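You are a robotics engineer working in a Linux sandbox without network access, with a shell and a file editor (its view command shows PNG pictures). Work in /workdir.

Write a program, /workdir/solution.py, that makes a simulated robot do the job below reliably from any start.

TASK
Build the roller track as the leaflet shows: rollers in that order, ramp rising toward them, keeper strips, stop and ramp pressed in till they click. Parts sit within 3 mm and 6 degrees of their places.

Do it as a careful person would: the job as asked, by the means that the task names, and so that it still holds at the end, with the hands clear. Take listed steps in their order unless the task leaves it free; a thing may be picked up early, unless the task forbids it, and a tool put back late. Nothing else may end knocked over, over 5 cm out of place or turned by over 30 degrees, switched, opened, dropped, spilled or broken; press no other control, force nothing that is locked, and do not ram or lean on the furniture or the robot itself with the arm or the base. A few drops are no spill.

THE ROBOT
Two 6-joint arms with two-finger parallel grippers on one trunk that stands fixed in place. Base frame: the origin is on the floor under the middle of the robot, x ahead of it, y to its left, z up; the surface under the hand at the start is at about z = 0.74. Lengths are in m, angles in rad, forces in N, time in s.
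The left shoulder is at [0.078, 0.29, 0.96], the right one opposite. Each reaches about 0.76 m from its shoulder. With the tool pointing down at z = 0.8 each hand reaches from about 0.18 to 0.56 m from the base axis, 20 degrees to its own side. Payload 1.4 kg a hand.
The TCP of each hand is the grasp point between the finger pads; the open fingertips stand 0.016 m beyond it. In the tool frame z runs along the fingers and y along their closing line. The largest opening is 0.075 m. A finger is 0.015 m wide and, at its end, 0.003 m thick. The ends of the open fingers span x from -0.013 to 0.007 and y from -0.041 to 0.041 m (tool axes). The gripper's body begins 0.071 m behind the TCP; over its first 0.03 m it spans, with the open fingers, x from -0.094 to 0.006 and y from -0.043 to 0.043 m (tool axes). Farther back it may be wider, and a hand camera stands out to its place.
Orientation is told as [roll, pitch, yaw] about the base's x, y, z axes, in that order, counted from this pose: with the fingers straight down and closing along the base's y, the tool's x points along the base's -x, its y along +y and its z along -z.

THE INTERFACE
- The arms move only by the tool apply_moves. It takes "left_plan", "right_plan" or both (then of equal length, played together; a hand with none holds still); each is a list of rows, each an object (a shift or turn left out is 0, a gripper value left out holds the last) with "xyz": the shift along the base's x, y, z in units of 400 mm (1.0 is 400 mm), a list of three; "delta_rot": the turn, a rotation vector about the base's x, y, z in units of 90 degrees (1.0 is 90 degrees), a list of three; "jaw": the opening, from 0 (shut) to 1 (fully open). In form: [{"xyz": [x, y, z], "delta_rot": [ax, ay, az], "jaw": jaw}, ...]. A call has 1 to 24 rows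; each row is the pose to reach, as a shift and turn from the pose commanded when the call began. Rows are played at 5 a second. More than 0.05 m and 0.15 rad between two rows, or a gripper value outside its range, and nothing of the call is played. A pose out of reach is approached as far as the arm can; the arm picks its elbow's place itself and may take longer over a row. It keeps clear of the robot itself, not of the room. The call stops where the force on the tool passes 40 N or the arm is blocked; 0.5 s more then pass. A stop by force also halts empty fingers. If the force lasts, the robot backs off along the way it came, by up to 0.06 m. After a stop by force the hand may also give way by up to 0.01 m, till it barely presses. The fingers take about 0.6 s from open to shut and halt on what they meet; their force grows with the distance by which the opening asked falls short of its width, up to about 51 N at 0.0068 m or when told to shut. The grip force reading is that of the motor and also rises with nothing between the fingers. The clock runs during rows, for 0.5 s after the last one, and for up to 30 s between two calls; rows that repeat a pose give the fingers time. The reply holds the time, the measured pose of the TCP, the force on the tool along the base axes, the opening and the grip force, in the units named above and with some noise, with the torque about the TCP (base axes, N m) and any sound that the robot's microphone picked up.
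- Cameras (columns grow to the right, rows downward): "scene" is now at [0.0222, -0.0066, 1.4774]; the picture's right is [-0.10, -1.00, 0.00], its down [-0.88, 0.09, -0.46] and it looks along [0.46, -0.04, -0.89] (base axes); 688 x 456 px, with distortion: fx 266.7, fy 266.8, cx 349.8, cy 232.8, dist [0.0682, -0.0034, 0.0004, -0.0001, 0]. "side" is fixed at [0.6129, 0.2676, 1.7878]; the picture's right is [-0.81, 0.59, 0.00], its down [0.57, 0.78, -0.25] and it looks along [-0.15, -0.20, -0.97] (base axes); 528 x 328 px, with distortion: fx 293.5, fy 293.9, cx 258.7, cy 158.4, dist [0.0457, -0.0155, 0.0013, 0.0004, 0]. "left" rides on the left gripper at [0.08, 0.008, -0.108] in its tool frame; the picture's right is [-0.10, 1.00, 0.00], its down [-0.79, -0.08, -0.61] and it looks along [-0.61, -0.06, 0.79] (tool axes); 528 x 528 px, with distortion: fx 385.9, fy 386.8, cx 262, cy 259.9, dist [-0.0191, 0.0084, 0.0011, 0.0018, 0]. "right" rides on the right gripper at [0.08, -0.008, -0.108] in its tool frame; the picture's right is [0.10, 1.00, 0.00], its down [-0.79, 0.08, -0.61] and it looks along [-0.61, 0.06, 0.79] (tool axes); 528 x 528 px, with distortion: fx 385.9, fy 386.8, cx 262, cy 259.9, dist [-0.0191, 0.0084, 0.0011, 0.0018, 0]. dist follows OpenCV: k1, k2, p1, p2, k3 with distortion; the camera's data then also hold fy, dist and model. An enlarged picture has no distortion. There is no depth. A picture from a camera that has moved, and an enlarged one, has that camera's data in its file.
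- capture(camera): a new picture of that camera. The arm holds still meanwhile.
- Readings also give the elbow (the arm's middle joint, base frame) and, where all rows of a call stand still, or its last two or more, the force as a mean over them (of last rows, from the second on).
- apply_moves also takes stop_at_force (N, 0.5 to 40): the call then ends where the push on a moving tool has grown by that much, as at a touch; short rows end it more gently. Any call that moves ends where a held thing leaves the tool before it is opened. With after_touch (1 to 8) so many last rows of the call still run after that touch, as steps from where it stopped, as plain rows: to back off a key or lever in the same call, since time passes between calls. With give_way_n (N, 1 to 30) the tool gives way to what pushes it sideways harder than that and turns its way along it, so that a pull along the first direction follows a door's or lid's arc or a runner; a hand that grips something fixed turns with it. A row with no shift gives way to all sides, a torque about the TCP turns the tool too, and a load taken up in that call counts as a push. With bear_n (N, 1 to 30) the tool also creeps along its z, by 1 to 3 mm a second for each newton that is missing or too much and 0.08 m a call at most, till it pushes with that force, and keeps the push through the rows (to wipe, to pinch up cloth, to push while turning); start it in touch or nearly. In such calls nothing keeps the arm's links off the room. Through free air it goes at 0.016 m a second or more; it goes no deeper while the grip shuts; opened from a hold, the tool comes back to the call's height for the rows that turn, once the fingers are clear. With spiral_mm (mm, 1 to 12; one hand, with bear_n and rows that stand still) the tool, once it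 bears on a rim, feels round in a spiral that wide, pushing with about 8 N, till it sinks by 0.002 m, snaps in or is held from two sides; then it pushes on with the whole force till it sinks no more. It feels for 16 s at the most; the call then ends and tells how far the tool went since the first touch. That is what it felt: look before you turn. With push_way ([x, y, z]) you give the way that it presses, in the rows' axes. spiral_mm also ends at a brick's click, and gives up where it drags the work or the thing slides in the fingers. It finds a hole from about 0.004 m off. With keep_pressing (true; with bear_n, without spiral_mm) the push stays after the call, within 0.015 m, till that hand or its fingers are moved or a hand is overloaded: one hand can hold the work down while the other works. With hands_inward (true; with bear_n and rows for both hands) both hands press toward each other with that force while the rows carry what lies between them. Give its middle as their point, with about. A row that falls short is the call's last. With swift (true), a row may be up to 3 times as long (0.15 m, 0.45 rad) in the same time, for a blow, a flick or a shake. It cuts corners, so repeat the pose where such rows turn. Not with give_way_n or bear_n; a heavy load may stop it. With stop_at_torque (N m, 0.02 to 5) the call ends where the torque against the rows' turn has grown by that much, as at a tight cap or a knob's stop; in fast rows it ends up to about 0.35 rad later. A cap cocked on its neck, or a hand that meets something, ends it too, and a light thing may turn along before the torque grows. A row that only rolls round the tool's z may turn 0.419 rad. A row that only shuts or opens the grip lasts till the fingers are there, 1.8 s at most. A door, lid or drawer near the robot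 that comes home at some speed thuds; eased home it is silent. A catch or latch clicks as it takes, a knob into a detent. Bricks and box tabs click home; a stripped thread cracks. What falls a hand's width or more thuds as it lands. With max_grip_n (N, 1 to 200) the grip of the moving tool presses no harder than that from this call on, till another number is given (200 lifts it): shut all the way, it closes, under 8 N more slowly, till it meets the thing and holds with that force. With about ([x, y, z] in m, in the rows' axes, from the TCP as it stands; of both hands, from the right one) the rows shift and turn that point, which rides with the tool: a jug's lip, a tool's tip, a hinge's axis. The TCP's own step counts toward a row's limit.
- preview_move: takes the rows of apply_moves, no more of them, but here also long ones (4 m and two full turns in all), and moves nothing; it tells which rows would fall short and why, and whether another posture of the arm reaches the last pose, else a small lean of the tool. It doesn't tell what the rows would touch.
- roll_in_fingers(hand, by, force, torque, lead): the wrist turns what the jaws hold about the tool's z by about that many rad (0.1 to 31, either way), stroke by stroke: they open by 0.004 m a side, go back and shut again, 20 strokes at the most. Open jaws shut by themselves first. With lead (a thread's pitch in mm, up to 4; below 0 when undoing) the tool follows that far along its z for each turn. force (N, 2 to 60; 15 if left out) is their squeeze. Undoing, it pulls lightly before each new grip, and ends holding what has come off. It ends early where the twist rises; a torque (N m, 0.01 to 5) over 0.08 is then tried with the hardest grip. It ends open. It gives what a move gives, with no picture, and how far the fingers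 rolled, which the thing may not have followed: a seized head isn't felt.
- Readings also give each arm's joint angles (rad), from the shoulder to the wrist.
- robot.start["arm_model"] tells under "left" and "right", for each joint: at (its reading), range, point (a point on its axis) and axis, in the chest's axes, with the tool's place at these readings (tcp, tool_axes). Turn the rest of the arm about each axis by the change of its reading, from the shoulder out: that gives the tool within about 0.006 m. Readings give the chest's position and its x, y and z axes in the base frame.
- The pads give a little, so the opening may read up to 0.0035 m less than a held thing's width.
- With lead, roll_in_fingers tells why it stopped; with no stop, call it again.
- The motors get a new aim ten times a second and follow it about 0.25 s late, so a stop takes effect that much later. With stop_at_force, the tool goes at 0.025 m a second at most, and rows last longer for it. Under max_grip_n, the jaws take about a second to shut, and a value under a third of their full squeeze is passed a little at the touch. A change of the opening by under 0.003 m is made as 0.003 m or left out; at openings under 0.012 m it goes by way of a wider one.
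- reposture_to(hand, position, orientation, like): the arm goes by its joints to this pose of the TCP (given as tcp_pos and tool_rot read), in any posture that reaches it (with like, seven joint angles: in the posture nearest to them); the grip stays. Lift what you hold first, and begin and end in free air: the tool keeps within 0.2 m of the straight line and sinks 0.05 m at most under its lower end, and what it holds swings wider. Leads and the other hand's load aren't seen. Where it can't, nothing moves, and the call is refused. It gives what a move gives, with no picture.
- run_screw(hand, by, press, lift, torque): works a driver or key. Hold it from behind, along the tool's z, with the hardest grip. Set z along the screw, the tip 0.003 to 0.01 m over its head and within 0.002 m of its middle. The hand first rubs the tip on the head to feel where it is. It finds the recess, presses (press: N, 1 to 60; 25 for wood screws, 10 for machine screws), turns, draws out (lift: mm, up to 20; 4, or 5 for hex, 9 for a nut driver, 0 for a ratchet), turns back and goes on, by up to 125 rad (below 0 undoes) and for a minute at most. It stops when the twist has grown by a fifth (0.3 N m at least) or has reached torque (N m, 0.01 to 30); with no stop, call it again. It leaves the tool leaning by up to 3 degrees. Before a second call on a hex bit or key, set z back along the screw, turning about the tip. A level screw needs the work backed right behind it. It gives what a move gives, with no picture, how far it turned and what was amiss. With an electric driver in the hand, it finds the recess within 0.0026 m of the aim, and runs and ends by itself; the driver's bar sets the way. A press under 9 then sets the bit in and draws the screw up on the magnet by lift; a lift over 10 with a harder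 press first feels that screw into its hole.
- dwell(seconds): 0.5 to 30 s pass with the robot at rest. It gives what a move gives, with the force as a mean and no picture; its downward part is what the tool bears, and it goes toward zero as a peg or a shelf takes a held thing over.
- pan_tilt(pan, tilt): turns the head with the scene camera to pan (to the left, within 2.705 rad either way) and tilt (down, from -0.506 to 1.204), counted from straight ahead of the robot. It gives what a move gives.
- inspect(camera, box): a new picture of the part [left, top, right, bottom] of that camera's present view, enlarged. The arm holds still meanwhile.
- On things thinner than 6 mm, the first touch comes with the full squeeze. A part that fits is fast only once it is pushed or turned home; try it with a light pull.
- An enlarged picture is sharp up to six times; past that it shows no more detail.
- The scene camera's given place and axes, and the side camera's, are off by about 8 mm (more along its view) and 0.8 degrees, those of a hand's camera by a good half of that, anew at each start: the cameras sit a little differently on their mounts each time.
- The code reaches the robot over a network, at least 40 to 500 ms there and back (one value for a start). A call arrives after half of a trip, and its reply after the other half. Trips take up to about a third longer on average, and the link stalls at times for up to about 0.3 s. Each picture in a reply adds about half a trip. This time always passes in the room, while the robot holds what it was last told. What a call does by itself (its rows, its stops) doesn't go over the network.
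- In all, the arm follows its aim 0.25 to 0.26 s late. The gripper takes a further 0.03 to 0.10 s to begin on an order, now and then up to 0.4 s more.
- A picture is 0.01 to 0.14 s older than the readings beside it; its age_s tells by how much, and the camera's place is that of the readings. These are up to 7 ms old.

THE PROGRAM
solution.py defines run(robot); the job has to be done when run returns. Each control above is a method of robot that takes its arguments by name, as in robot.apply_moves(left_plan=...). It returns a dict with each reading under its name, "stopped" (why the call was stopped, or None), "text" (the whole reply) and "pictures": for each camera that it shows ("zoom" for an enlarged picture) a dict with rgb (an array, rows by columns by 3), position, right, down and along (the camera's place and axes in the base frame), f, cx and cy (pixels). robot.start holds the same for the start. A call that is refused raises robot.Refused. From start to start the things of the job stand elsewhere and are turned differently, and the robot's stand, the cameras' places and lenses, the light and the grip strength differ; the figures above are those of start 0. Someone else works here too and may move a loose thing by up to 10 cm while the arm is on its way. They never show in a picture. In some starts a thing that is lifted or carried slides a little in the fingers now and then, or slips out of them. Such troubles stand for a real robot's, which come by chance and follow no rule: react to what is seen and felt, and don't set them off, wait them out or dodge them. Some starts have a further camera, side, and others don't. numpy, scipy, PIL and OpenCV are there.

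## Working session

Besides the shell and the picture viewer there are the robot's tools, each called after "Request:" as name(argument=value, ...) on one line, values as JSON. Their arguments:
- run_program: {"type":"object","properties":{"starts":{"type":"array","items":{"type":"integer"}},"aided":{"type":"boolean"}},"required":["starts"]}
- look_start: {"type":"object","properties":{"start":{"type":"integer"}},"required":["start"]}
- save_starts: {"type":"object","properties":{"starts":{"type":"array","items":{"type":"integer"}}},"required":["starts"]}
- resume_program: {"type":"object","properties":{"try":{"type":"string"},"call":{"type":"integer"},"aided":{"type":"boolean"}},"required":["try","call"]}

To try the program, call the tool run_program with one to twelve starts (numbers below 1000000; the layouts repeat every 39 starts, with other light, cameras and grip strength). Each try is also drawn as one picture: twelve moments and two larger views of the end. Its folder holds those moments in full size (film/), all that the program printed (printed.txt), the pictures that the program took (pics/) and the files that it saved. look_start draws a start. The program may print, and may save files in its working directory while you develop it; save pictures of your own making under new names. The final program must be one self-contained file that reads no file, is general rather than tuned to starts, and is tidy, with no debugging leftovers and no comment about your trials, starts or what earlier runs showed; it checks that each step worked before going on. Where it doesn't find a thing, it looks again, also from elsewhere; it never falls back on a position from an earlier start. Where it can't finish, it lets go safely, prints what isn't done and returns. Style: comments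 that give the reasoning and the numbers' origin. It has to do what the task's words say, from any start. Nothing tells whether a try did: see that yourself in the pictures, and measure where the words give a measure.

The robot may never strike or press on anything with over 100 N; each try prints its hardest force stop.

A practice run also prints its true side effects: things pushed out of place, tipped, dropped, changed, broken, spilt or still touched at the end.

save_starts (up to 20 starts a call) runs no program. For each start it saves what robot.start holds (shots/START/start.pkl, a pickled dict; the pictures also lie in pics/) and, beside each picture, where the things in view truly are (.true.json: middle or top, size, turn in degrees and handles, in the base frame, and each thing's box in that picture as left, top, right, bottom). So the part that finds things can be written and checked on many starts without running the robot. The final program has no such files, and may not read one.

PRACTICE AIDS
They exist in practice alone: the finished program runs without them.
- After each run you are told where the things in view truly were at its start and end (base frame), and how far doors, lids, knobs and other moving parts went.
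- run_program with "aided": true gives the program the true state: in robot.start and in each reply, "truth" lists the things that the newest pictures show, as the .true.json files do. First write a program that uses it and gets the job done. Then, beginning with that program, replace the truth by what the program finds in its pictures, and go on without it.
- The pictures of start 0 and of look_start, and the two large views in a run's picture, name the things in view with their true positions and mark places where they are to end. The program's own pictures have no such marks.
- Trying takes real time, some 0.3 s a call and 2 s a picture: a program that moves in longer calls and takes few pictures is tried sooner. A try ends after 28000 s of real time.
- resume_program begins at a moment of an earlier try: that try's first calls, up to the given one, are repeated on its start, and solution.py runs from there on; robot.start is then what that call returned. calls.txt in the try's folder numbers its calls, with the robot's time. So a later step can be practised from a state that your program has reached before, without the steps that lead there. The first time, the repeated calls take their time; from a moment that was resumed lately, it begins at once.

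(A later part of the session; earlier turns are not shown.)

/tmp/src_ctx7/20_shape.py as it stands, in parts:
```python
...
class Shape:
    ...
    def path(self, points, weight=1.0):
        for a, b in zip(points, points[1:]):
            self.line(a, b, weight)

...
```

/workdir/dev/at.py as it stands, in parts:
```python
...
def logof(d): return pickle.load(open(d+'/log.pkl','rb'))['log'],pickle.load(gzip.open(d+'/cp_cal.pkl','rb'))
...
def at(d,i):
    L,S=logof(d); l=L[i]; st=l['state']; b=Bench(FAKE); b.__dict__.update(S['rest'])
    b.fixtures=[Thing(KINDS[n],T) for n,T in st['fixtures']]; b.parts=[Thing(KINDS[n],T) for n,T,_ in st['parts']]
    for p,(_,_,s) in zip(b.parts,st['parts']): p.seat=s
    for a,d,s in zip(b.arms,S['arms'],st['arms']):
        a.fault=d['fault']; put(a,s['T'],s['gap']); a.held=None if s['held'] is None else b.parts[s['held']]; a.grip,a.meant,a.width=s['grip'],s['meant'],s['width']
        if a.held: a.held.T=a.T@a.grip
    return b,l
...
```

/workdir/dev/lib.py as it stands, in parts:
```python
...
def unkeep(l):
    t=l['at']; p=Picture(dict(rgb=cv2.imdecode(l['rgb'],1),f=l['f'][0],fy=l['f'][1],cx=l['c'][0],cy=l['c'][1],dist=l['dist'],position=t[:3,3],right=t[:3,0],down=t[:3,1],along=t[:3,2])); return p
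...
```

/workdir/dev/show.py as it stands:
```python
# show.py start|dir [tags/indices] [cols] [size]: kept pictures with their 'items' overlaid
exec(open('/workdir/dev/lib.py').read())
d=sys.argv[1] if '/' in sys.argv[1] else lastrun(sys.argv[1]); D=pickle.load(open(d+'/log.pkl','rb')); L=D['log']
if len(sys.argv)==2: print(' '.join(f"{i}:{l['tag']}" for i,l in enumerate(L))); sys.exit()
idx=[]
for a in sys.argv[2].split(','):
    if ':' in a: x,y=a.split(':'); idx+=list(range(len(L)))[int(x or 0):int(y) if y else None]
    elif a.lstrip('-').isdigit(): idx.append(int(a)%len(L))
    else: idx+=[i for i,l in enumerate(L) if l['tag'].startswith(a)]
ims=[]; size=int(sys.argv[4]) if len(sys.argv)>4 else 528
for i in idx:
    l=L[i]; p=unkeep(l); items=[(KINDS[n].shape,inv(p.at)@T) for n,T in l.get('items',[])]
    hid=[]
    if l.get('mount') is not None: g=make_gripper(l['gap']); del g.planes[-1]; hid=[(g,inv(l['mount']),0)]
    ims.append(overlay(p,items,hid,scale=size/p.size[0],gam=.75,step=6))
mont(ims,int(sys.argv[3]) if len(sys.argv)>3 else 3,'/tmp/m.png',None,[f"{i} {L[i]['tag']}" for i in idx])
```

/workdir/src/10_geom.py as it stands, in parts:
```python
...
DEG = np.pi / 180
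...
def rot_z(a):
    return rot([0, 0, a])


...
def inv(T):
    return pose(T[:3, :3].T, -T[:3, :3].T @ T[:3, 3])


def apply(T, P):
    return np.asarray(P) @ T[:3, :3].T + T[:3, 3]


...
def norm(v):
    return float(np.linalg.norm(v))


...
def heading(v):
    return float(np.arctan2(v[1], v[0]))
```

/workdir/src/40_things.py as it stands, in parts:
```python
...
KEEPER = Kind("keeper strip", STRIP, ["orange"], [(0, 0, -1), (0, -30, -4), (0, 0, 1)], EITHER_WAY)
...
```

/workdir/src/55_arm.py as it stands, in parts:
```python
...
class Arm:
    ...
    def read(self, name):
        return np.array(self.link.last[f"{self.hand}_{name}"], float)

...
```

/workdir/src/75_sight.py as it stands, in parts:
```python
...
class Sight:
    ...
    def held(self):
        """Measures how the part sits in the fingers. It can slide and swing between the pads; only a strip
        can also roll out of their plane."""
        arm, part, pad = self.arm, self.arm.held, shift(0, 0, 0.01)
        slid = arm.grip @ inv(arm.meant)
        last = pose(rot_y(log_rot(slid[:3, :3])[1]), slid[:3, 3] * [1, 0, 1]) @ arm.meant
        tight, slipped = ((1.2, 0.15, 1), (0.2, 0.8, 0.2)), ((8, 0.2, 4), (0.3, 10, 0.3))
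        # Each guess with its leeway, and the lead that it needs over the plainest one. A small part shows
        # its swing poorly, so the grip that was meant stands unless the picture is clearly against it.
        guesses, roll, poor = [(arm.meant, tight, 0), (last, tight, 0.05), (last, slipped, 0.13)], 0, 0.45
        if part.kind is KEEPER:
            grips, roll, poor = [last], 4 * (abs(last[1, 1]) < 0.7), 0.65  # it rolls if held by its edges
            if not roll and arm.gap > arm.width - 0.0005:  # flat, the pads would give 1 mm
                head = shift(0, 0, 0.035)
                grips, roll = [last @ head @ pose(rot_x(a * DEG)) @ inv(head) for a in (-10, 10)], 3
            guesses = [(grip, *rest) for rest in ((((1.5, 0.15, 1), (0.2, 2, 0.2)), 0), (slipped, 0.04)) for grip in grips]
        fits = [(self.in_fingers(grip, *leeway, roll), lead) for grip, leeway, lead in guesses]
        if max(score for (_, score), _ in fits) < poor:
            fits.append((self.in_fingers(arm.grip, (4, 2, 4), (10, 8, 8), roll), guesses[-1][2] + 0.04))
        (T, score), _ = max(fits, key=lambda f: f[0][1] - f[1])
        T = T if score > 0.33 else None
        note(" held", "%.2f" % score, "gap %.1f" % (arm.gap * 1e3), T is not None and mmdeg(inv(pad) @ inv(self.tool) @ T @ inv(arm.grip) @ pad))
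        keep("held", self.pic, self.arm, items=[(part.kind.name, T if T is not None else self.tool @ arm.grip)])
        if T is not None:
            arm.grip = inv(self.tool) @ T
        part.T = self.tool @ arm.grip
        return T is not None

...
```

```bash
cd /workdir; ls runs/040_start34 | head -20; sed -n '515,530p' runs/040_start34/calls.txt | cut -c1-420; python3 dev/show.py runs/040_start34 86,87,89
```

```text
calls.txt
cp_cal.pkl
cp_step0.pkl
cp_step1.pkl
film
film.png
log.pkl
notes.txt
pics
printed.txt
solution.py
515 1109.9 s apply_moves
516 1111.1 s apply_moves
517 1111.4 s capture
518 1113.7 s apply_moves
519 1118.7 s apply_moves
520 1121.8 s apply_moves
521 1124.6 s apply_moves
522 1127.5 s apply_moves
523 1127.9 s capture
524 1131.9 s apply_moves
525 1133.8 s apply_moves
526 1136.7 s apply_moves
527 1137.0 s capture
528 1140.7 s apply_moves
529 1141.1 s capture
530 1144.9 s apply_moves
```

View /tmp/m.png

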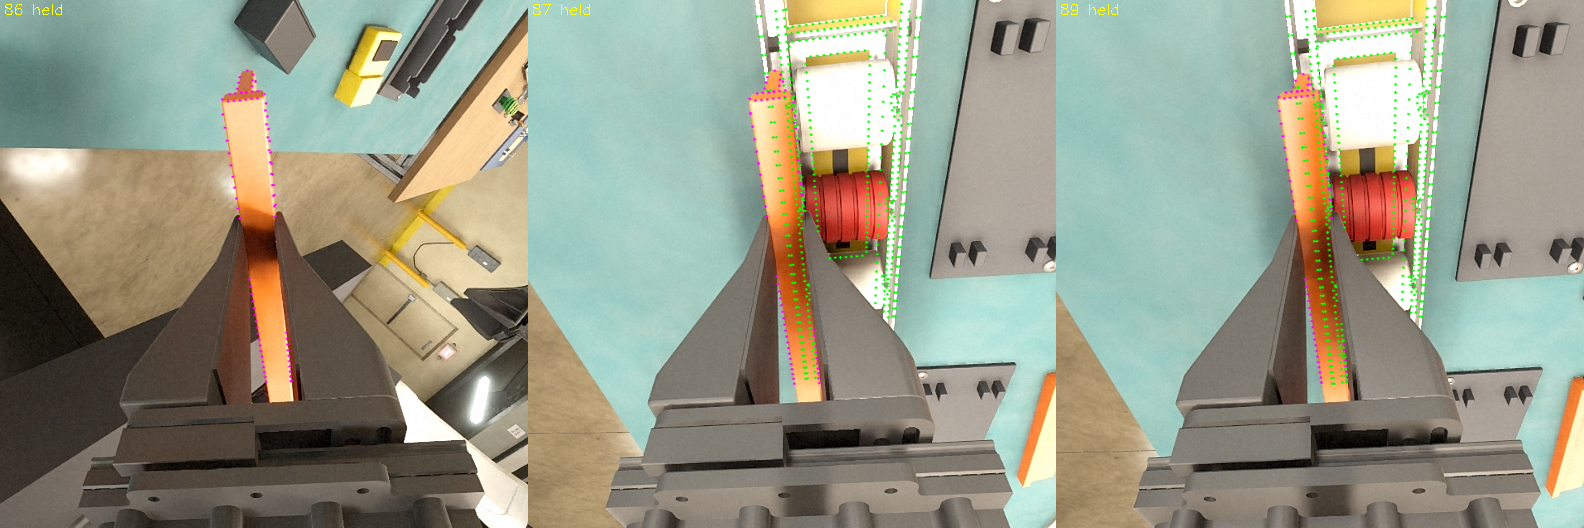

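```bash
cd /workdir; cat > dev/walls.py <<'E'
# slot_in attempts: grip along the strip (positive = toward the outer end), first 'wall' offsets
exec(open('/workdir/dev/at.py').read())
import os,re
rows=[]
for d in sys.argv[1:]:
    if not os.path.exists(d+'/log.pkl'): continue
    L=pickle.load(open(d+'/log.pkl','rb'))['log']; idx=None; res={}
    lines=open(d+'/notes.txt').read().split('\n')
    for k,line in enumerate(lines):
        m=re.match(r'   #(\d+) held',line)
        if m: idx=int(m[1])
        if line.startswith('   wall'):
            v=[float(x) for x in re.findall(r'-?[\d.]+',line)][:3]
            low=next(l for l in lines[k:] if l.startswith('   low ['))
            w=[float(x) for x in re.findall(r'-?[\d.]+',low)][:3]
            st=L[idx]['state']; a=[a for a in st['arms'] if a['held'] is not None][0]; C=st['fixtures'][0][1]
            S=inv(C)@a['T']@a['grip']; H=inv(C)@a['T']; al=np.sign(S[0,3])
            nb=any(s is not None and n=='keeper strip' and s[1,3]*S[1,3]>0 for n,_,s in st['parts'])
            rows.append((round((H[0,3]-S[0,3])*al*1e3/13)*13,int(np.sign(H[0,0]*al)),nb,d[-11:],idx,v,w[2]>5 or abs(w[1])>7))
import collections
G=collections.defaultdict(list)
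for r in rows: G[r[:3]].append(r)
for k in sorted(G):
    print('grip %4d cam-out %2d neighbour %d'%k,'n',len(G[k]),'bad',[(r[3],r[4],r[5]) for r in G[k] if r[6]])
E
python3 dev/walls.py runs/038_start* runs/039_start* runs/040_start*
```

```text
grip  -65 cam-out -1 neighbour 0 n 2 bad []
grip  -65 cam-out -1 neighbour 1 n 11 bad [('/038_start1', 123, [4.3, -12.3, 27.4]), ('/038_start1', 124, [2.7, -4.5, 15.8]), ('/038_start1', 125, [4.5, -13.6, 27.4]), ('/038_start1', 126, [3.6, -12.6, 27.0]), ('/038_start1', 127, [4.4, -12.3, 26.5]), ('/038_start1', 128, [1.2, -4.3, 16.8]), ('039_start24', 108, [1.1, 2.0, -0.0])]
grip  -65 cam-out  1 neighbour 0 n 2 bad [('038_start23', 81, [0.3, 0.7, -0.2])]
grip  -65 cam-out  1 neighbour 1 n 1 bad [('040_start12', 104, [7.3, 2.7, 10.8])]
grip  -52 cam-out -1 neighbour 0 n 3 bad []
grip  -52 cam-out -1 neighbour 1 n 11 bad [('039_start24', 97, [-4.3, 4.4, -1.7]), ('039_start29', 104, [-4.4, 4.7, -1.0])]
grip  -52 cam-out  1 neighbour 0 n 3 bad []
grip  -52 cam-out  1 neighbour 1 n 14 bad [('040_start12', 99, [6.8, 1.0, 9.8]), ('040_start12', 100, [6.5, 2.3, 9.1]), ('040_start12', 101, [7.1, 1.4, 10.2]), ('040_start12', 102, [5.7, 1.4, 9.7]), ('040_start12', 107, [11.0, 7.8, 9.1]), ('040_start12', 109, [-6.2, -5.8, 24.8]), ('040_start12', 110, [-1.8, -3.2, 16.2]), ('040_start12', 111, [-5.7, -6.4, 25.5]), ('040_start12', 112, [-1.4, -4.6, 15.6]), ('040_start12', 113, [-2.7, -4.6, 16.5]), ('040_start12', 114, [-3.1, -4.2, 22.5])]
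grip    0 cam-out -1 neighbour 0 n 29 bad [('039_start29', 75, [0.5, -3.2, 11.9]), ('039_start29', 77, [-0.4, -3.8, 13.0]), ('040_start12', 83, [-0.6, -1.3, 1.6]), ('040_start12', 84, [1.0, -0.5, -0.1]), ('040_start12', 85, [1.2, -0.3, 0.8]), ('040_start12', 86, [2.0, -0.3, -0.0]), ('040_start12', 87, [0.7, -0.7, 1.0]), ('040_start12', 88, [1.7, 2.5, 3.9]), ('040_start36', 131, [1.2, 10.4, -6.4]), ('040_start36', 132, [1.4, 10.3, -7.3]), ('040_start36', 133, [2.1, 9.0, -6.2]), ('040_start36', 134, [2.0, 8.4, -5.2]), ('/040_start7', 70, [-0.0, 3.0, 7.8]), ('/040_start9', 65, [4.0, -3.3, 15.3])]
grip    0 cam-out -1 neighbour 1 n 13 bad [('040_start23', 106, [0.6, 6.1, -0.2])]
grip    0 cam-out  1 neighbour 0 n 41 bad [('/038_start1', 92, [0.0, 1.5, -0.4]), ('/038_start1', 93, [-0.0, 1.5, 0.6]), ('/038_start1', 95, [-1.9, 2.1, 3.5]), ('/038_start1', 96, [-1.0, 1.2, 1.2]), ('/038_start1', 97, [-0.8, 1.5, 1.7]), ('/038_start1', 98, [-0.9, 3.0, 2.9]), ('038_start12', 68, [0.4, -2.3, 9.7]), ('038_start23', 93, [2.6, -0.4, 6.7]), ('038_start23', 94, [2.0, -1.5, 10.1]), ('039_start24', 72, [-33.5, -48.5, -7.3]), ('040_start36', 108, [-8.5, -3.9, 17.4]), ('040_start36', 109, [-4.8, 0.9, 9.5]), ('040_start36', 110, [-2.0, 1.6, 9.8]), ('040_start36', 111, [-0.0, 2.6, 5.8]), ('040_start36', 112, [-2.9, 1.2, 8.2]), ('040_start36', 113, [-0.1, 2.6, 8.1]), ('040_start38', 68, [2.9, 1.1, 7.0])]
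grip    0 cam-out  1 neighbour 1 n 17 bad []
grip   13 cam-out  1 neighbour 0 n 1 bad []
grip   39 cam-out -1 neighbour 1 n 1 bad []
grip   52 cam-out -1 neighbour 0 n 9 bad []
grip   52 cam-out -1 neighbour 1 n 4 bad []
grip   52 cam-out  1 neighbour 0 n 16 bad [('040_start23', 75, [-1.3, 2.3, 5.2]), ('040_start23', 76, [-1.0, 1.9, 3.9]), ('040_start23', 77, [-1.5, 2.1, 5.8]), ('040_start23', 78, [-1.3, 2.0, 5.1]), ('040_start23', 79, [-0.2, 1.2, 1.2]), ('040_start36', 85, [-9.1, -4.3, 15.2]), ('040_start36', 86, [-7.8, -0.2, 7.7]), ('040_start36', 87, [-10.0, -2.3, 12.8]), ('040_start36', 88, [-9.7, -0.9, 12.8]), ('040_start36', 89, [-6.8, -0.6, 6.8]), ('040_start36', 90, [-8.3, 1.8, 9.2])]
grip   52 cam-out  1 neighbour 1 n 14 bad [('039_start32', 109, [-5.4, 14.4, 8.4]), ('040_start34', 87, [-4.8, -11.4, 17.4]), ('040_start34', 89, [-2.9, -10.2, 17.1]), ('040_start34', 91, [0.6, -4.7, 13.2]), ('040_start34', 92, [-3.8, -11.2, 20.1]), ('040_start34', 93, [-4.2, -12.6, 19.1]), ('040_start34', 94, [-3.2, -12.2, 19.0])]
grip   65 cam-out  1 neighbour 0 n 1 bad []
grip   65 cam-out  1 neighbour 1 n 6 bad [('040_start36', 169, [-2.1, 8.8, 0.2]), ('040_start36', 170, [-0.8, 5.1, -1.9]), ('040_start36', 171, [-6.6, 13.0, 7.8])]
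```

```bash
cd /workdir; cat > dev/walls2.py <<'E'
# slot_in attempts: true strip pose relative to the true channel, minus the believed one
exec(open('/workdir/dev/at.py').read())
import os,re
for d in sys.argv[2:]:
    if not os.path.exists(d+'/log.pkl'): continue
    L=pickle.load(open(d+'/log.pkl','rb'))['log']; idx=None; res={}
    lines=open(d+'/notes.txt').read().split('\n'); prevbad=False
    for k,line in enumerate(lines):
        m=re.match(r'   #(\d+) held',line)
        if m: idx=int(m[1]); hl=lines[k-1]
        if line.startswith('   wall'):
            v=[float(x) for x in re.findall(r'-?[\d.]+',line)][:3]
            low=next(l for l in lines[k:] if l.startswith('   low ['))
            w=[float(x) for x in re.findall(r'-?[\d.]+',low)][:3]
            l=L[idx]; st=l['state']; a=[a for a in st['arms'] if a['held'] is not None][0]
            its=dict(l['items']); C=its.get('channel',st['fixtures'][0][1]); S=inv(C)@its['keeper strip']; H=inv(C)@a['T']
            al,out=np.sign(S[:2,3]); mid=apply(S,KEEPER.middle)
            tr=l['truth']; tc=[t for t in tr if 'channel' in t['name']]; ts=[t for t in tr if 'strip' in t['name'] and 'holder' not in t['name']]
            if not tc or not ts: continue
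            tc=tc[0]; ts=min(ts,key=lambda t:norm(np.subtract(t['centre'],apply(C,mid))))
            yaw=tc['yaw']*DEG; yaw+=np.pi*(np.cos(yaw-heading(C[:3,0]))<0)
            p=rot_z(-yaw)@np.subtract(ts['centre'],tc['centre'])+[0,0,0.016]
            dy=(ts['yaw']*DEG-yaw-heading(S[:3,0])+np.pi/2)%np.pi-np.pi/2
            bad=w[2]>5 or abs(w[1])>7
            if sys.argv[1]=='all' or (bad and not prevbad): print(d[-11:].replace('_start',' ').rjust(7),'%3d'%idx,l['hand'][0],'BAD' if bad else '   ','err',np.round((p-mid)*[al,out,1]*1e3,1),'yaw %4.1f'%(dy*al*out/DEG),'tilt',ts['tilt'],'bel %.1f'%(np.arccos(S[2,2])/DEG),'grip %3.0f'%((H[0,3]-S[0,3])*al*1e3),'dir',np.round(H[:3,2]*[al,out,1],2),'gap %.1f'%(a['gap']*1e3),hl.split()[1],v,w)
            prevbad=bad
E
python3 dev/walls2.py bad runs/038_start* runs/039_start* runs/040_start*; echo; python3 dev/walls2.py all runs/039_start2[678] runs/039_start3[01] | cut -c1-150
```

```text
 /038 1  92 r BAD err [-1.3  1.2 -2.9] yaw  0.7 tilt 3 bel 0.4 grip   0 dir [ 0.01  0.   -1.  ] gap 11.8 0.81 [0.0, 1.5, -0.4] [-0.2, 0.9, 7.6]
 /038 1 123 l BAD err [-1.7 -0.3  1.2] yaw -0.1 tilt 1 bel 0.4 grip -60 dir [ 0.5   0.   -0.87] gap 12.2 0.66 [4.3, -12.3, 27.4] [4.3, -12.3, 36.4]
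 038 12  68 l BAD err [ 0.2 -1.7 -1.3] yaw -0.2 tilt 4 bel 1.2 grip  -0 dir [ 0.01  0.01 -1.  ] gap 12.2 0.74 [0.4, -2.3, 9.7] [0.4, -2.3, 18.7]
 038 23  81 l BAD err [-17.1   0.7   0.7] yaw -0.2 tilt 8 bel 2.6 grip -65 dir [-0.34 -0.15 -0.93] gap 13.2 0.87 [0.3, 0.7, -0.2] [-1.4, 1.0, 7.1]
 038 23  93 r BAD err [-2.1 -0.5 -0.9] yaw -0.1 tilt 3 bel 1.1 grip   0 dir [ 0.04  0.   -1.  ] gap 12.0 0.74 [2.6, -0.4, 6.7] [2.6, -0.4, 15.7]
 039 24  72 r BAD err [-2.2 -3.8  2.2] yaw -0.4 tilt 14 bel 14.3 grip   4 dir [ 0.   -0.03 -1.  ] gap 13.0 0.66 [-33.5, -48.5, -7.3] [-35.5, -47.9, -0.1]
 039 24  97 r BAD err [-0.9 -0.1 -0.7] yaw  0.0 tilt 1 bel 0.4 grip -56 dir [ 0.32  0.   -0.95] gap 12.0 0.70 [-4.3, 4.4, -1.7] [-3.3, 5.5, 6.6]
 039 24 108 r BAD err [-3.6  1.7  1.5] yaw  0.3 tilt 0 bel 0.7 grip -59 dir [ 0.5  -0.01 -0.87] gap 12.2 0.72 [1.1, 2.0, -0.0] [1.8, 2.7, 6.7]
 039 29  75 r BAD err [-0.3 -1.  -0.1] yaw  0.1 tilt 7 bel 0.8 grip   0 dir [ 0.02  0.01 -1.  ] gap 12.4 0.80 [0.5, -3.2, 11.9] [0.5, -3.2, 20.9]
 039 29 104 r BAD err [ 0.5 -0.5 -0.3] yaw  0.1 tilt 0 bel 0.4 grip -53 dir [-0.01 -0.   -1.  ] gap 12.1 0.77 [-4.4, 4.7, -1.0] [-3.9, 4.6, 7.3]
 039 32 109 l BAD err [-0.6 -1.3 -0.1] yaw -0.1 tilt 1 bel 0.5 grip  55 dir [-0.16  0.01 -0.99] gap 11.9 0.62 [-5.4, 14.4, 8.4] [-5.4, 14.4, 17.4]
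 040 12  83 l BAD err [ 1.9  1.4 -2.7] yaw  0.4 tilt 5 bel 0.7 grip  -1 dir [ 0.02  0.   -1.  ] gap 12.2 0.79 [-0.6, -1.3, 1.6] [-2.4, -0.5, 7.2]
 040 12  99 r BAD err [-3.  -0.3 -1.7] yaw -0.0 tilt 1 bel 0.4 grip -55 dir [-0.15 -0.01 -0.99] gap 12.2 0.80 [6.8, 1.0, 9.8] [6.8, 1.0, 18.8]
 040 23  75 r BAD err [-0.5  0.6 -1.7] yaw  0.3 tilt 1 bel 0.7 grip  51 dir [-0.    0.01 -1.  ] gap 12.0 0.74 [-1.3, 2.3, 5.2] [-1.3, 2.3, 14.2]
 040 23 106 l BAD err [ 4.5  0.6 -2.2] yaw -0.1 tilt 1 bel 0.9 grip   0 dir [ 0.02  0.02 -1.  ] gap 12.0 0.86 [0.6, 6.1, -0.2] [-5.1, 3.6, 6.4]
 040 34  87 l BAD err [-0.1  0.3 -1.3] yaw  0.1 tilt 0 bel 0.5 grip  51 dir [ 0.01  0.01 -1.  ] gap 12.0 0.69 [-4.8, -11.4, 17.4] [-4.8, -11.4, 26.4]
 040 36  85 l BAD err [-0.9  1.1 -2.4] yaw  0.1 tilt 1 bel 0.4 grip  54 dir [-0.15 -0.   -0.99] gap 11.9 0.61 [-9.1, -4.3, 15.2] [-9.1, -4.3, 24.2]
 040 36 131 r BAD err [-0.9  0.4 -0.8] yaw -0.1 tilt 3 bel 0.9 grip  -3 dir [ 0.19  0.02 -0.98] gap 12.2 0.72 [1.2, 10.4, -6.4] [-0.6, 9.9, -2.5]
 040 36 169 l BAD err [ 1.5 -0.4 -0.3] yaw  1.0 tilt 0 bel 0.8 grip  64 dir [-0.49 -0.01 -0.87] gap 11.9 0.71 [-2.1, 8.8, 0.2] [2.1, 0.8, 6.9]
 040 38  68 r BAD err [-3.  -4.   2.4] yaw  1.2 tilt 19 bel 0.4 grip  -1 dir [ 0.03 -0.15 -0.99] gap 12.8 0.72 [2.9, 1.1, 7.0] [2.9, 1.1, 16.0]
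 /040 7  70 l BAD err [ 1.7 -4.6  1.2] yaw  0.1 tilt 14 bel 1.7 grip   2 dir [-0.04 -0.   -1.  ] gap 12.2 0.70 [-0.0, 3.0, 7.8] [-0.0, 3.0, 16.8]
 /040 9  65 r BAD err [ 2.1 -0.3 -1.3] yaw -1.1 tilt 2 bel 1.3 grip  -1 dir [ 0.01  0.01 -1.  ] gap 11.8 0.75 [4.0, -3.3, 15.3] [4.0, -3.3, 24.3]

 039 26  72 l     err [ 1.5 -0.  -2.3] yaw  0.3 tilt 2 bel 0.5 grip   0 dir [ 0.01  0.   -1.  ] gap 12.1 0.77 [2.5, 2.1, -1.7] [0.2, 2.3, 3.4]
 039 26  82 r     err [-2.2  2.4 -0.9] yaw -0.4 tilt 1 bel 2.4 grip  -1 dir [ 0.01 -0.   -1.  ] gap 11.9 0.74 [-0.4, 0.9, 1.0] [-0.9, 0.7, 1.5]
 039 26  91 r     err [ 0.6 -2.   0.6] yaw  0.0 tilt 2 bel 1.1 grip -52 dir [-0.02 -0.   -1.  ] gap 12.1 0.80 [0.3, 2.3, -0.5] [-1.6, 2.1, -0.0]
 039 26 101 r     err [-2.4  0.5  3.7] yaw  0.1 tilt 1 bel 1.2 grip -57 dir [ 0.32  0.02 -0.95] gap 12.1 0.65 [-1.9, 2.1, -7.3] [-1.8, 1.3, -3.9]
 039 27  74 l     err [0.9 0.9 2.4] yaw -0.3 tilt 1 bel 1.5 grip   1 dir [-0.01 -0.01 -1.  ] gap 12.1 0.85 [-1.5, 1.7, 0.7] [-0.8, 2.7, 4.6]
 039 27  78 r     err [ 3.4 -0.2 -1.8] yaw -0.3 tilt 2 bel 1.4 grip  -1 dir [ 0.02 -0.   -1.  ] gap 12.1 0.68 [-0.3, 1.2, -0.7] [-0.9, 2.0, 1.1]
 039 27  87 l     err [3.1 0.4 3.3] yaw  0.3 tilt 1 bel 1.4 grip  -0 dir [ 0.04 -0.01 -1.  ] gap 12.0 0.86 [-0.3, 1.0, 0.0] [-0.1, 1.1, -0.8]
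 039 27  95 r     err [4.4 0.1 0.3] yaw  0.7 tilt 1 bel 0.7 grip   0 dir [-0.    0.01 -1.  ] gap 12.0 0.72 [1.0, 0.2, 0.1] [-0.7, 1.8, 0.7]
 039 28  68 l     err [1.9 0.8 1. ] yaw -0.2 tilt 1 bel 1.0 grip  -1 dir [ 0.01 -0.   -1.  ] gap 12.0 0.92 [-0.8, 1.1, 0.7] [-1.6, 1.2, 0.7]
 039 28  76 r     err [ 9.  -1.5  3.5] yaw  0.9 tilt 1 bel 1.0 grip   9 dir [-0.17  0.01 -0.99] gap 12.0 0.75 [0.1, 1.8, -0.5] [-0.7, 2.5, 0.2]
 039 28  85 r     err [1.3 0.9 1.6] yaw -0.2 tilt 1 bel 0.4 grip  50 dir [-0.02 -0.   -1.  ] gap 12.0 0.75 [0.2, 0.7, 0.0] [-0.2, 0.7, 0.9]
 039 28  93 l     err [2.  0.2 2.5] yaw  0.5 tilt 1 bel 1.1 grip   1 dir [-0.15  0.02 -0.99] gap 12.0 0.86 [-0.2, 2.6, -1.0] [-1.3, 1.3, -0.8]
 039 30  92 l     err [2.4 1.6 0.1] yaw -0.4 tilt 1 bel 0.5 grip   0 dir [-0.01  0.01 -1.  ] gap 12.0 0.69 [-1.4, 2.0, 1.6] [-1.8, 0.8, 3.5]
 039 30  97 r     err [-0.3 -0.7 -3.7] yaw  0.3 tilt 2 bel 1.0 grip  54 dir [-0.16 -0.01 -0.99] gap 12.0 0.63 [0.3, 2.3, 0.5] [-0.7, 1.2, 2.3]
 039 30 105 l     err [ 6.1 -1.3  1.8] yaw  0.3 tilt 2 bel 0.3 grip -50 dir [-0.15 -0.01 -0.99] gap 12.0 0.90 [-2.2, 2.5, -0.3] [-4.8, 1.6, 1.1]
 039 30 124 l     err [-2.3  0.2  1.6] yaw  0.0 tilt 1 bel 0.6 grip -55 dir [ 0.16 -0.   -0.99] gap 12.0 0.75 [-1.5, 1.5, -2.6] [0.1, 1.6, 0.3]
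 039 31  66 l     err [ 2.1  0.6 -1. ] yaw -0.2 tilt 1 bel 2.0 grip  53 dir [ 0.01 -0.   -1.  ] gap 12.0 0.53 [-0.2, 1.2, -0.7] [-1.9, 0.9, 4.5]
 039 31  70 r     err [-0.4 -1.  -1.6] yaw -0.1 tilt 1 bel 0.5 grip  -0 dir [-0.   -0.01 -1.  ] gap 12.0 0.84 [0.3, 1.6, 0.3] [-1.5, 1.8, 1.7]
 039 31  78 l     err [-1.8  0.4  2.1] yaw  0.2 tilt 0 bel 0.1 grip -61 dir [ 0.5   0.   -0.87] gap 12.0 0.58 [-2.4, 0.6, -2.8] [-2.1, 1.2, 1.1]
 039 31  87 l     err [ 3.1 -3.  -0.2] yaw  0.1 tilt 3 bel 0.4 grip -52 dir [-0.18 -0.01 -0.98] gap 12.2 0.77 [1.2, 0.6, -1.3] [-0.4, 1.8, 1.4]
```

```bash
cd /workdir; for d in runs/040_start*; do echo "== $d"; grep -n -B1 'eased off' $d/notes.txt | grep aim | tr -s ' ' | tr '\n' ';' | cut -c1-600; echo; grep -n '^TROUBLE' $d/notes.txt | head -8 | cut -c1-70 | tr '\n' ';'; echo; done
```

```text
== runs/040_start12
79- aim [-34. 5. -25.] 39;93- aim [32. 17. 19.] 37;113- aim [-27. -19. -31.] 29;118- aim [-39. 7. -23.] 45;127- aim [30. -8. 17.] 30;234- aim [-32. -2. -26.] 31;382- aim [-31. -7. -19.] 36;438- aim [-31. 4. -20.] 36;490- aim [-37. -14. -23.] 46;504- aim [-33. -13. -22.] 33;523- aim [29. 16. 21.] 31;541- aim [-29. -2. -24.] 39;607- aim [-32. 11. -18.] 38;677- aim [23. 18. 17.] 25;679- aim [26. 20. 12.] 34;691- aim [-25. -18. -22.] 33;749- aim [36. 22. 8.] 42;756- aim [-22. -14. -22.] 30;768- aim [32. 26. 29.] 41;784- aim [-33. -23. -32.] 42;790- aim [24. 21. 13.] 30;797- aim [-16. -14. -24.] 18

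602:TROUBLE the keeper strip doesn't go in;761:TROUBLE the keeper strip doesn't go in;833:TROUBLE the keeper strip doesn't go in;934:TROUBLE no way to take the stop;1048:TROUBLE the fingers met something beside the ramp;
== runs/040_start21
331- aim [-21. 28. -12.] 37;647- aim [-36. 4. -22.] 44;


== runs/040_start23
83- aim [-23. 14. -29.] 41;101- aim [-44. -2. -32.] 52;129- aim [-37. 15. -24.] 43;195- aim [-30. 22. -18.] 39;238- aim [-34. -26. -17.] 45;332- aim [-44. 2. -25.] 51;343- aim [35. 5. 13.] 34;407- aim [-35. -17. -18.] 43;534- aim [-16. 3. -34.] 29;555- aim [-14. -4. -24.] 8;559- aim [24. 5. 41.] 17;586- aim [-24. 6. -29.] 39;614- aim [-30. 12. -29.] 42;734- aim [-19. 4. -23.] 10;737- aim [21. -2. 36.] 6;756- aim [-38. 5. -32.] 50;840- aim [-36. 15. -13.] 40;

504:TROUBLE the fingers missed the keeper strip;632:TROUBLE no way on for the keeper strip;
== runs/040_start33
303- aim [-34. -4. -23.] 40;531- aim [30. 30. 16.] 41;541- aim [-16. -20. -21.] 24;


== runs/040_start34
24- aim [ 33. -16. 14.] 35;150- aim [-32. 2. -21.] 34;172- aim [-36. -14. -26.] 42;213- aim [-38. -9. -18.] 44;258- aim [ 28. -11. 17.] 30;344- aim [-32. -13. -16.] 38;484- aim [-24. 15. -21.] 31;546- aim [-38. 23. -27.] 26;599- aim [ 25. -20. 12.] 29;622- aim [-24. 9. -25.] 32;728- aim [15. 5. 39.] 11;738- aim [-31. -16. -31.] 46;830- aim [-15. -9. -26.] 18;832- aim [24. 12. 44.] 31;1009- aim [-26. 12. -22.] 33;1058- aim [30. -1. 17.] 32;1080- aim [-33. 33. -35.] 49;1097- aim [21. 17. 19.] 23;

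144:TROUBLE the red roller is not in its seat;458:TROUBLE the keeper strip doesn't show to the other hand;544:TROUBLE the keeper strip doesn't go in;549:TROUBLE a pose is out of reach;551:TROUBLE a pose is out of reach;560:TROUBLE a pose is out of reach;726:TROUBLE the fingers missed the keeper strip;755:TROUBLE stopped in row 10 (left hand): the held thing left the too;
== runs/040_start35
185- aim [-35. 6. -15.] 37;230- aim [ 29. -33. 19.] 40;386- aim [-27. 19. -26.] 36;395- aim [ 22. -35. 18.] 64;398- aim [ 8. -18. 31.] 35;401- aim [ -6. -11. 32.] 12;469- aim [-46. -6. -41.] 52;501- aim [31. 28. 12.] 41;543- aim [-25. 4. -25.] 34;558- aim [-43. 5. -39.] 59;572- aim [-42. 12. -37.] 51;596- aim [-45. 27. -28.] 44;598- aim [ 26. -19. 7.] 24;605- aim [ 24. -28. 16.] 35;610- aim [-28. 17. -19.] 35;613- aim [-21. 25. -15.] 37;620- aim [ 29. -11. 19.] 38;659- aim [-27. -0. -24.] 36;


== runs/040_start36
14- aim [37. -9. 15.] 37;35- aim [ 15. -24. 22.] 31;106- aim [-32. 16. -36.] 39;122- aim [-31. -13. -21.] 38;290- aim [ -9. -38. -32.] 45;300- aim [ -8. -42. -28.] 48;305- aim [11. 14. 27.] 18;432- aim [-32. -16. -22.] 40;437- aim [32. 20. 15.] 37;516- aim [-31. 22. -17.] 41;519- aim [ 32. -22. 10.] 39;720- aim [-33. 18. -16.] 33;1090- aim [ 29. -13. 14.] 32;1161- aim [-34. 12. -30.] 46;1167- aim [-19. 4. -22.] 15;1170- aim [18. -5. 39.] 10;1228- aim [-35. 9. -23.] 51;1235- aim [-47. 21. -31.] 46;1239- aim [34. -8. 16.] 32;1243- aim [-30. 10. -18.] 39;1259- aim [-33. 16. -19.] 40;1323- aim [-3

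262:TROUBLE the hand doesn't get to its place;303:TROUBLE the fingers met something beside the white roller;574:TROUBLE the keeper strip doesn't go in;614:TROUBLE the hand doesn't get to its place;712:TROUBLE the keeper strip doesn't go in;722:TROUBLE no way on for the keeper strip;957:TROUBLE the keeper strip doesn't click;1038:TROUBLE the pictures of the keeper strip disagree;
== runs/040_start38
197- aim [ 23. -26. 22.] 33;227- aim [ 35. -37. 19.] 47;231- aim [ 29. -30. 9.] 42;343- aim [-29. -3. -30.] 41;446- aim [28. 27. 13.] 36;474- aim [-27. -16. -16.] 29;483- aim [24. 21. 16.] 28;514- aim [23. 19. 14.] 20;565- aim [-41. 11. -39.] 46;588- aim [-32. 3. -18.] 35;608- aim [ 25. -14. 19.] 28;704- aim [-47. 6. -38.] 59;714- aim [38. 5. 22.] 33;720- aim [-13. 2. -28.] 12;787- aim [-25. -5. -30.] 32;838- aim [31. 29. 18.] 41;861- aim [10. 15. 24.] 12;869- aim [-34. 10. -13.] 37;890- aim [-22. -4. -27.] 32;898- aim [15. -5. 28.] 18;

489:TROUBLE the channel is not where it was;518:TROUBLE the channel is not where it was;582:TROUBLE stopped in row 6 (left hand): the held thing left the tool;606:TROUBLE stopped in row 3 (left hand): the held thing left the tool;860:TROUBLE a pose is out of reach;
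== runs/040_start7
141- aim [26. 17. 16.] 30;146- aim [-33. -18. -39.] 43;177- aim [-30. 17. -18.] 37;255- aim [35. -4. 12.] 34;313- aim [-26. -10. -19.] 26;323- aim [ 30. -17. 7.] 33;375- aim [-30. -3. -31.] 38;446- aim [ 28. -13. 23.] 23;489- aim [-36. -4. -30.] 48;494- aim [-24. -11. -22.] 31;736- aim [-15. 5. -26.] 17;738- aim [ 11. -15. 35.] 7;795- aim [-15. -0. -24.] 8;807- aim [-39. -3. -33.] 48;814- aim [-28. 3. -25.] 30;847- aim [-34. -17. -21.] 43;862- aim [-30. -16. -20.] 33;

479:TROUBLE the keeper strip doesn't click;560:TROUBLE no way to take the keeper strip;
== runs/040_start9
167- aim [-28. 9. -22.] 38;268- aim [40. 13. 14.] 40;363- aim [-45. 3. -24.] 53;365- aim [34. 13. 11.] 37;372- aim [-27. -21. -22.] 39;416- aim [31. 21. 16.] 41;498- aim [-35. -1. -17.] 42;500- aim [-35. 8. -22.] 34;590- aim [-33. -2. -32.] 43;596- aim [-21. 5. -26.] 26;805- aim [-33. 6. -16.] 39;

181:TROUBLE no way on for the white roller;
```

```bash
cd /workdir; grep -n '' runs/040_start36/notes.txt | sed -n '/#84 /,/#86 /p' | cut -c1-150 | head -40; echo; grep -n '' runs/040_start12/notes.txt | sed -n '/#97 /,/#100 /p' | cut -c1-150| head -50
```

```text
513:   #84 held call 525
514:next goal cost 1.3 [ 0.461 -0.045  0.748]
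515:   aim [ -9.  10. -10.] 15
516:   aim [-31.  22. -17.] 41
517:   eased off
518:   aim [22. -8.  6.] 22
519:   aim [ 32. -22.  10.] 39
520:   eased off
521:   aim [19. -8.  4.] 23
522:  settle left 2 [-0.7  0.5 -0.6] 0.16
523: held 0.61 gap 11.9 [ 0.3  0.   0.2  0.1  0.1 -0.1]
524:   #85 held call 532
525: channel 0.68 [-0.8 -0.9  0.5  0.3 -0.1  0.1]
526:   aim [16. -9. -8.] 24
527:   wall [-9.1 -4.3 15.2] [ 3.  -2.2  1.1]
528:   low [-9.1 -4.3 24.2] [ 3.  -2.2  1.1]
529:   aim [11. -7.  2.] 16
530:   aim [ 26. -12.   8.] 30
531:   aim [ 18. -13.   5.] 24
532:  settle left 1 [0.4 0.5 0.6] 0.29
533: held 0.70 gap 11.9 [-0.4 -0.3  2.2  0.3 -0.2 -0. ]
534:   #86 held call 537

675:   #97 held call 640
676:next goal cost 1.8 [ 0.465 -0.064  0.748]
677:   aim [23. 18. 17.] 25
678:   eased off
679:   aim [26. 20. 12.] 34
680:   eased off
681:  settle right 1 [-0.4 -0.3  3.1] 0.47
682: held 0.79 gap 12.2 [-9.5 -0.4 -5.  -0.5 -1.9  0.2]
683:   #98 held call 646
684: channel 0.75 [ 0.7  1.2  1.6 -0.3  0.1 -0.4]
685:   aim [20. 21.  8.] 29
686:   aim [19. 19.  6.] 26
687:  settle right 1 [ 1.  -0.2  1.1] 0.22
688: held 0.80 gap 12.2 [ 0.4 -0.1 -0.5  0.1 -0.   0. ]
689:   #99 held call 649
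690: channel 0.76 [ 0.3 -0.3  0.7 -0.2 -0.   0.1]
691:   aim [-25. -18. -22.] 33
692:   eased off
693:   wall [6.8 1.  9.8] [-4.5 -2.9  0. ]
694:   low [ 6.8  1.  18.8] [-4.5 -2.9  0. ]
695:   aim [-24. -16.  -5.] 28
696:   aim [20. 17. 17.] 25
697:   aim [20. 19.  6.] 27
698:  settle right 1 [-0.2 -0.1  0.6] 0.24
699: held 0.80 gap 11.8 [ 0.2 -0.   0.2  0.1 -0.3  0. ]
700:   #100 held call 654
```

```bash
cd /workdir; grep -n -B3 -A6 'eased' dev/old/src_ctx10/55_arm.py | head -40; for d in runs/038_start* runs/039_start*; do n=$(grep -c 'eased off' $d/notes.txt); [ $n -gt 0 ] && { echo "== $d $n"; grep -B1 -A1 'eased off' $d/notes.txt | cut -c1-110 | head -8; }; done | head -70
```

```text
157-                break
158-            # An overloaded arm eases off without a word. It is then farther from its aim than its load explains.
159-            if apart(self.aim, self.reading)[0] > 0.025 + norm(self.read("ft_force")) / 250:
160:                note("   eased off")
161-                self.aim, self.adrift = self.reading, True
162-                break
163-
164-    def regain_aim(self):
165-        """Rows count from the commanded pose, which a stop leaves unknown; this control sets it outright."""
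166-        here = self.reading
== runs/038_start21 6
   press 24 [ 2.  -1.7 -3.5] [-0.5  0.6 22. ]
   eased off
pressed False -1.0 [([0.22, 0.029, 0.763], -69.0, 0)]
--
   press 18 [ 2.3  2.8 -2.3] [-0.7 -1.  17.4]
   eased off
pressed False 0.3 [([0.22, 0.029, 0.763], -69.0, 0)]
--
== runs/038_start23 1
   press 36 [ -2.4   3.6 -10.6] [ 0.5 -1.3 39.2]
   eased off
pressed False 0.6 [([0.442, 0.11, 0.768], 87.0, 3)]
== runs/039_start29 2
   touch [-0.6  0.6  0.1] [ 0.3 -0.6  3. ]
   eased off
   press 11 [-4.5  1.2 -2.5] [-0.1 -0.5 12.7]
--
press keeper strip right 0.1 [ 0.  0. -1.]
   eased off
  settle right 0 [18.  11.4 10.7] 5.13
== runs/039_start32 3
   >> 761 apply_moves heard: snap
   eased off
   press 18 [-5.8  1.  -6.2] [ 0.7  2.2 21. ]
pressed True -0.1 [([0.501, 0.02, 0.762], 85.0, 0)]
   eased off
   eased off
 regained [-0.1  0.2  0.2 -0.1  0.   0.2]
```

```bash
cd /workdir; cat > /tmp/a.py <<'E'
exec(open('/workdir/dev/at.py').read())
L,_=logof('runs/040_start34'); ims=[]
for i in (97,104,106,108,110,112,114,116,118,120):
    v=unkeep(L[i]); c=v.rgb[80:360,380:860].copy()
    cv2.putText(c,str(i),(5,20),0,.7,(255,0,0),2); ims.append(c)
    print(i,[(t['centre'],t['yaw']) for t in L[i]['truth'] if 'keeper' in t['name'] and t['centre'][0]>.6 and t['centre'][1]>-.05])
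ims+=[0*c]*2
cv2.imwrite('/tmp/m.png',cv2.resize(np.vstack([np.hstack(ims[k:k+4]) for k in(0,4,8)]),None,fx=.75,fy=.75)[...,::-1])
E
python3 /tmp/a.py; grep -n '' runs/040_start34/notes.txt | sed -n '647,680p' | cut -c1-120
```

```text
97 [([0.691, 0.073, 0.745], 86.0)]
104 [([0.722, 0.098, 0.745], 90.0)]
106 [([0.699, 0.139, 0.745], 95.0)]
108 [([0.696, 0.14, 0.745], 96.0)]
110 [([0.692, 0.141, 0.745], 99.0)]
112 [([0.686, 0.144, 0.745], 100.0)]
114 [([0.702, 0.175, 0.745], 105.0)]
116 [([0.696, 0.186, 0.745], 104.0)]
118 [([0.695, 0.174, 0.745], 104.0)]
120 [([0.698, 0.168, 0.745], 118.0)]
647: drag depth 0 61 8.4
648:drag keeper strip left [0.698 0.225 0.762] [ 0.5  -0.06 -0.87] [-0.025 -0.     0.   ]
649:   aim [17.  1. 15.] 29
650:  settle left 1 [-0.6  0.1 -1.2] 0.30
651: loose keeper strip [0.91 0.55 0.9  0.91] 0.91 [-0.9 -0.4 -0.3] [ 0.5 -0.9 -1.2] up 7.7
652:   #107 loose call 683
653:   aim [-10.   5. -16.] 8
654:   aim [ 7. -9. 14.] 8
655:   aim [ 2. -2. 12.] 8
656: channel again [0.78 0.78 0.56 0.6 ] [ 0.4 -0.8  0.  -0.  -0.  -0.2]
657: review [('blu*', 0.78), ('red*', 0.75), ('red*', 0.69), ('whi*', 0.8), ('whi*', 0.77), ('whi*', 0.75), ('whi*', 0.7
658:   #108 view call 697
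659: drag depth 0 62 7.3
660:drag keeper strip left [0.693 0.223 0.763] [ 0.43 -0.26 -0.87] [-0.025 -0.     0.   ]
661:   aim [-24.  -1. -25.] 37
662:  settle left 0 [0.2 0.  1.6] 0.32
663: loose keeper strip [0.91 0.42 0.91 0.92] 0.92 [-1.3 -0.4 -0.5] [ 0.2 -1.2  0.5] up 7.7
664:   #109 loose call 702
665:   aim [11. -2. 17.] 41
666:   aim [6. 7. 7.] 13
667: channel again [0.78 0.78 0.56 0.59] [ 0.4 -0.8  0.   0.  -0.  -0.2]
668: review [('blu*', 0.78), ('red*', 0.75), ('red*', 0.69), ('whi*', 0.8), ('whi*', 0.77), ('whi*', 0.75), ('whi*', 0.7
669:   #110 view call 716
670: drag depth 0 57 7.1
671:drag keeper strip left [0.687 0.228 0.763] [ 0.5  -0.06 -0.87] [-0.023  0.01   0.   ]
672:   aim [-26.  -6. -21.] 36
673:  settle left 0 [-0.3 -0.4  1.5] 0.48
674: loose keeper strip [0.81 0.51 0.81 0.82] 0.82 [-0.1 -0.6 -0.6] [ 1.8  2.  -2.2] up 7.9
675:   #111 loose call 721
676:   aim [-13.  -4. -13.] 10
677:   aim [ 6. -1. 14.] 37
678:   aim [ 5.  4. 14.] 5
679: channel again [0.78 0.78 0.56 0.59] [ 0.4 -0.8  0.  -0.   0.  -0.2]
680: review [('blu*', 0.78), ('red*', 0.75), ('red*', 0.69), ('whi*', 0.8), ('whi*', 0.77), ('whi*', 0.75), ('whi*', 0.7
```

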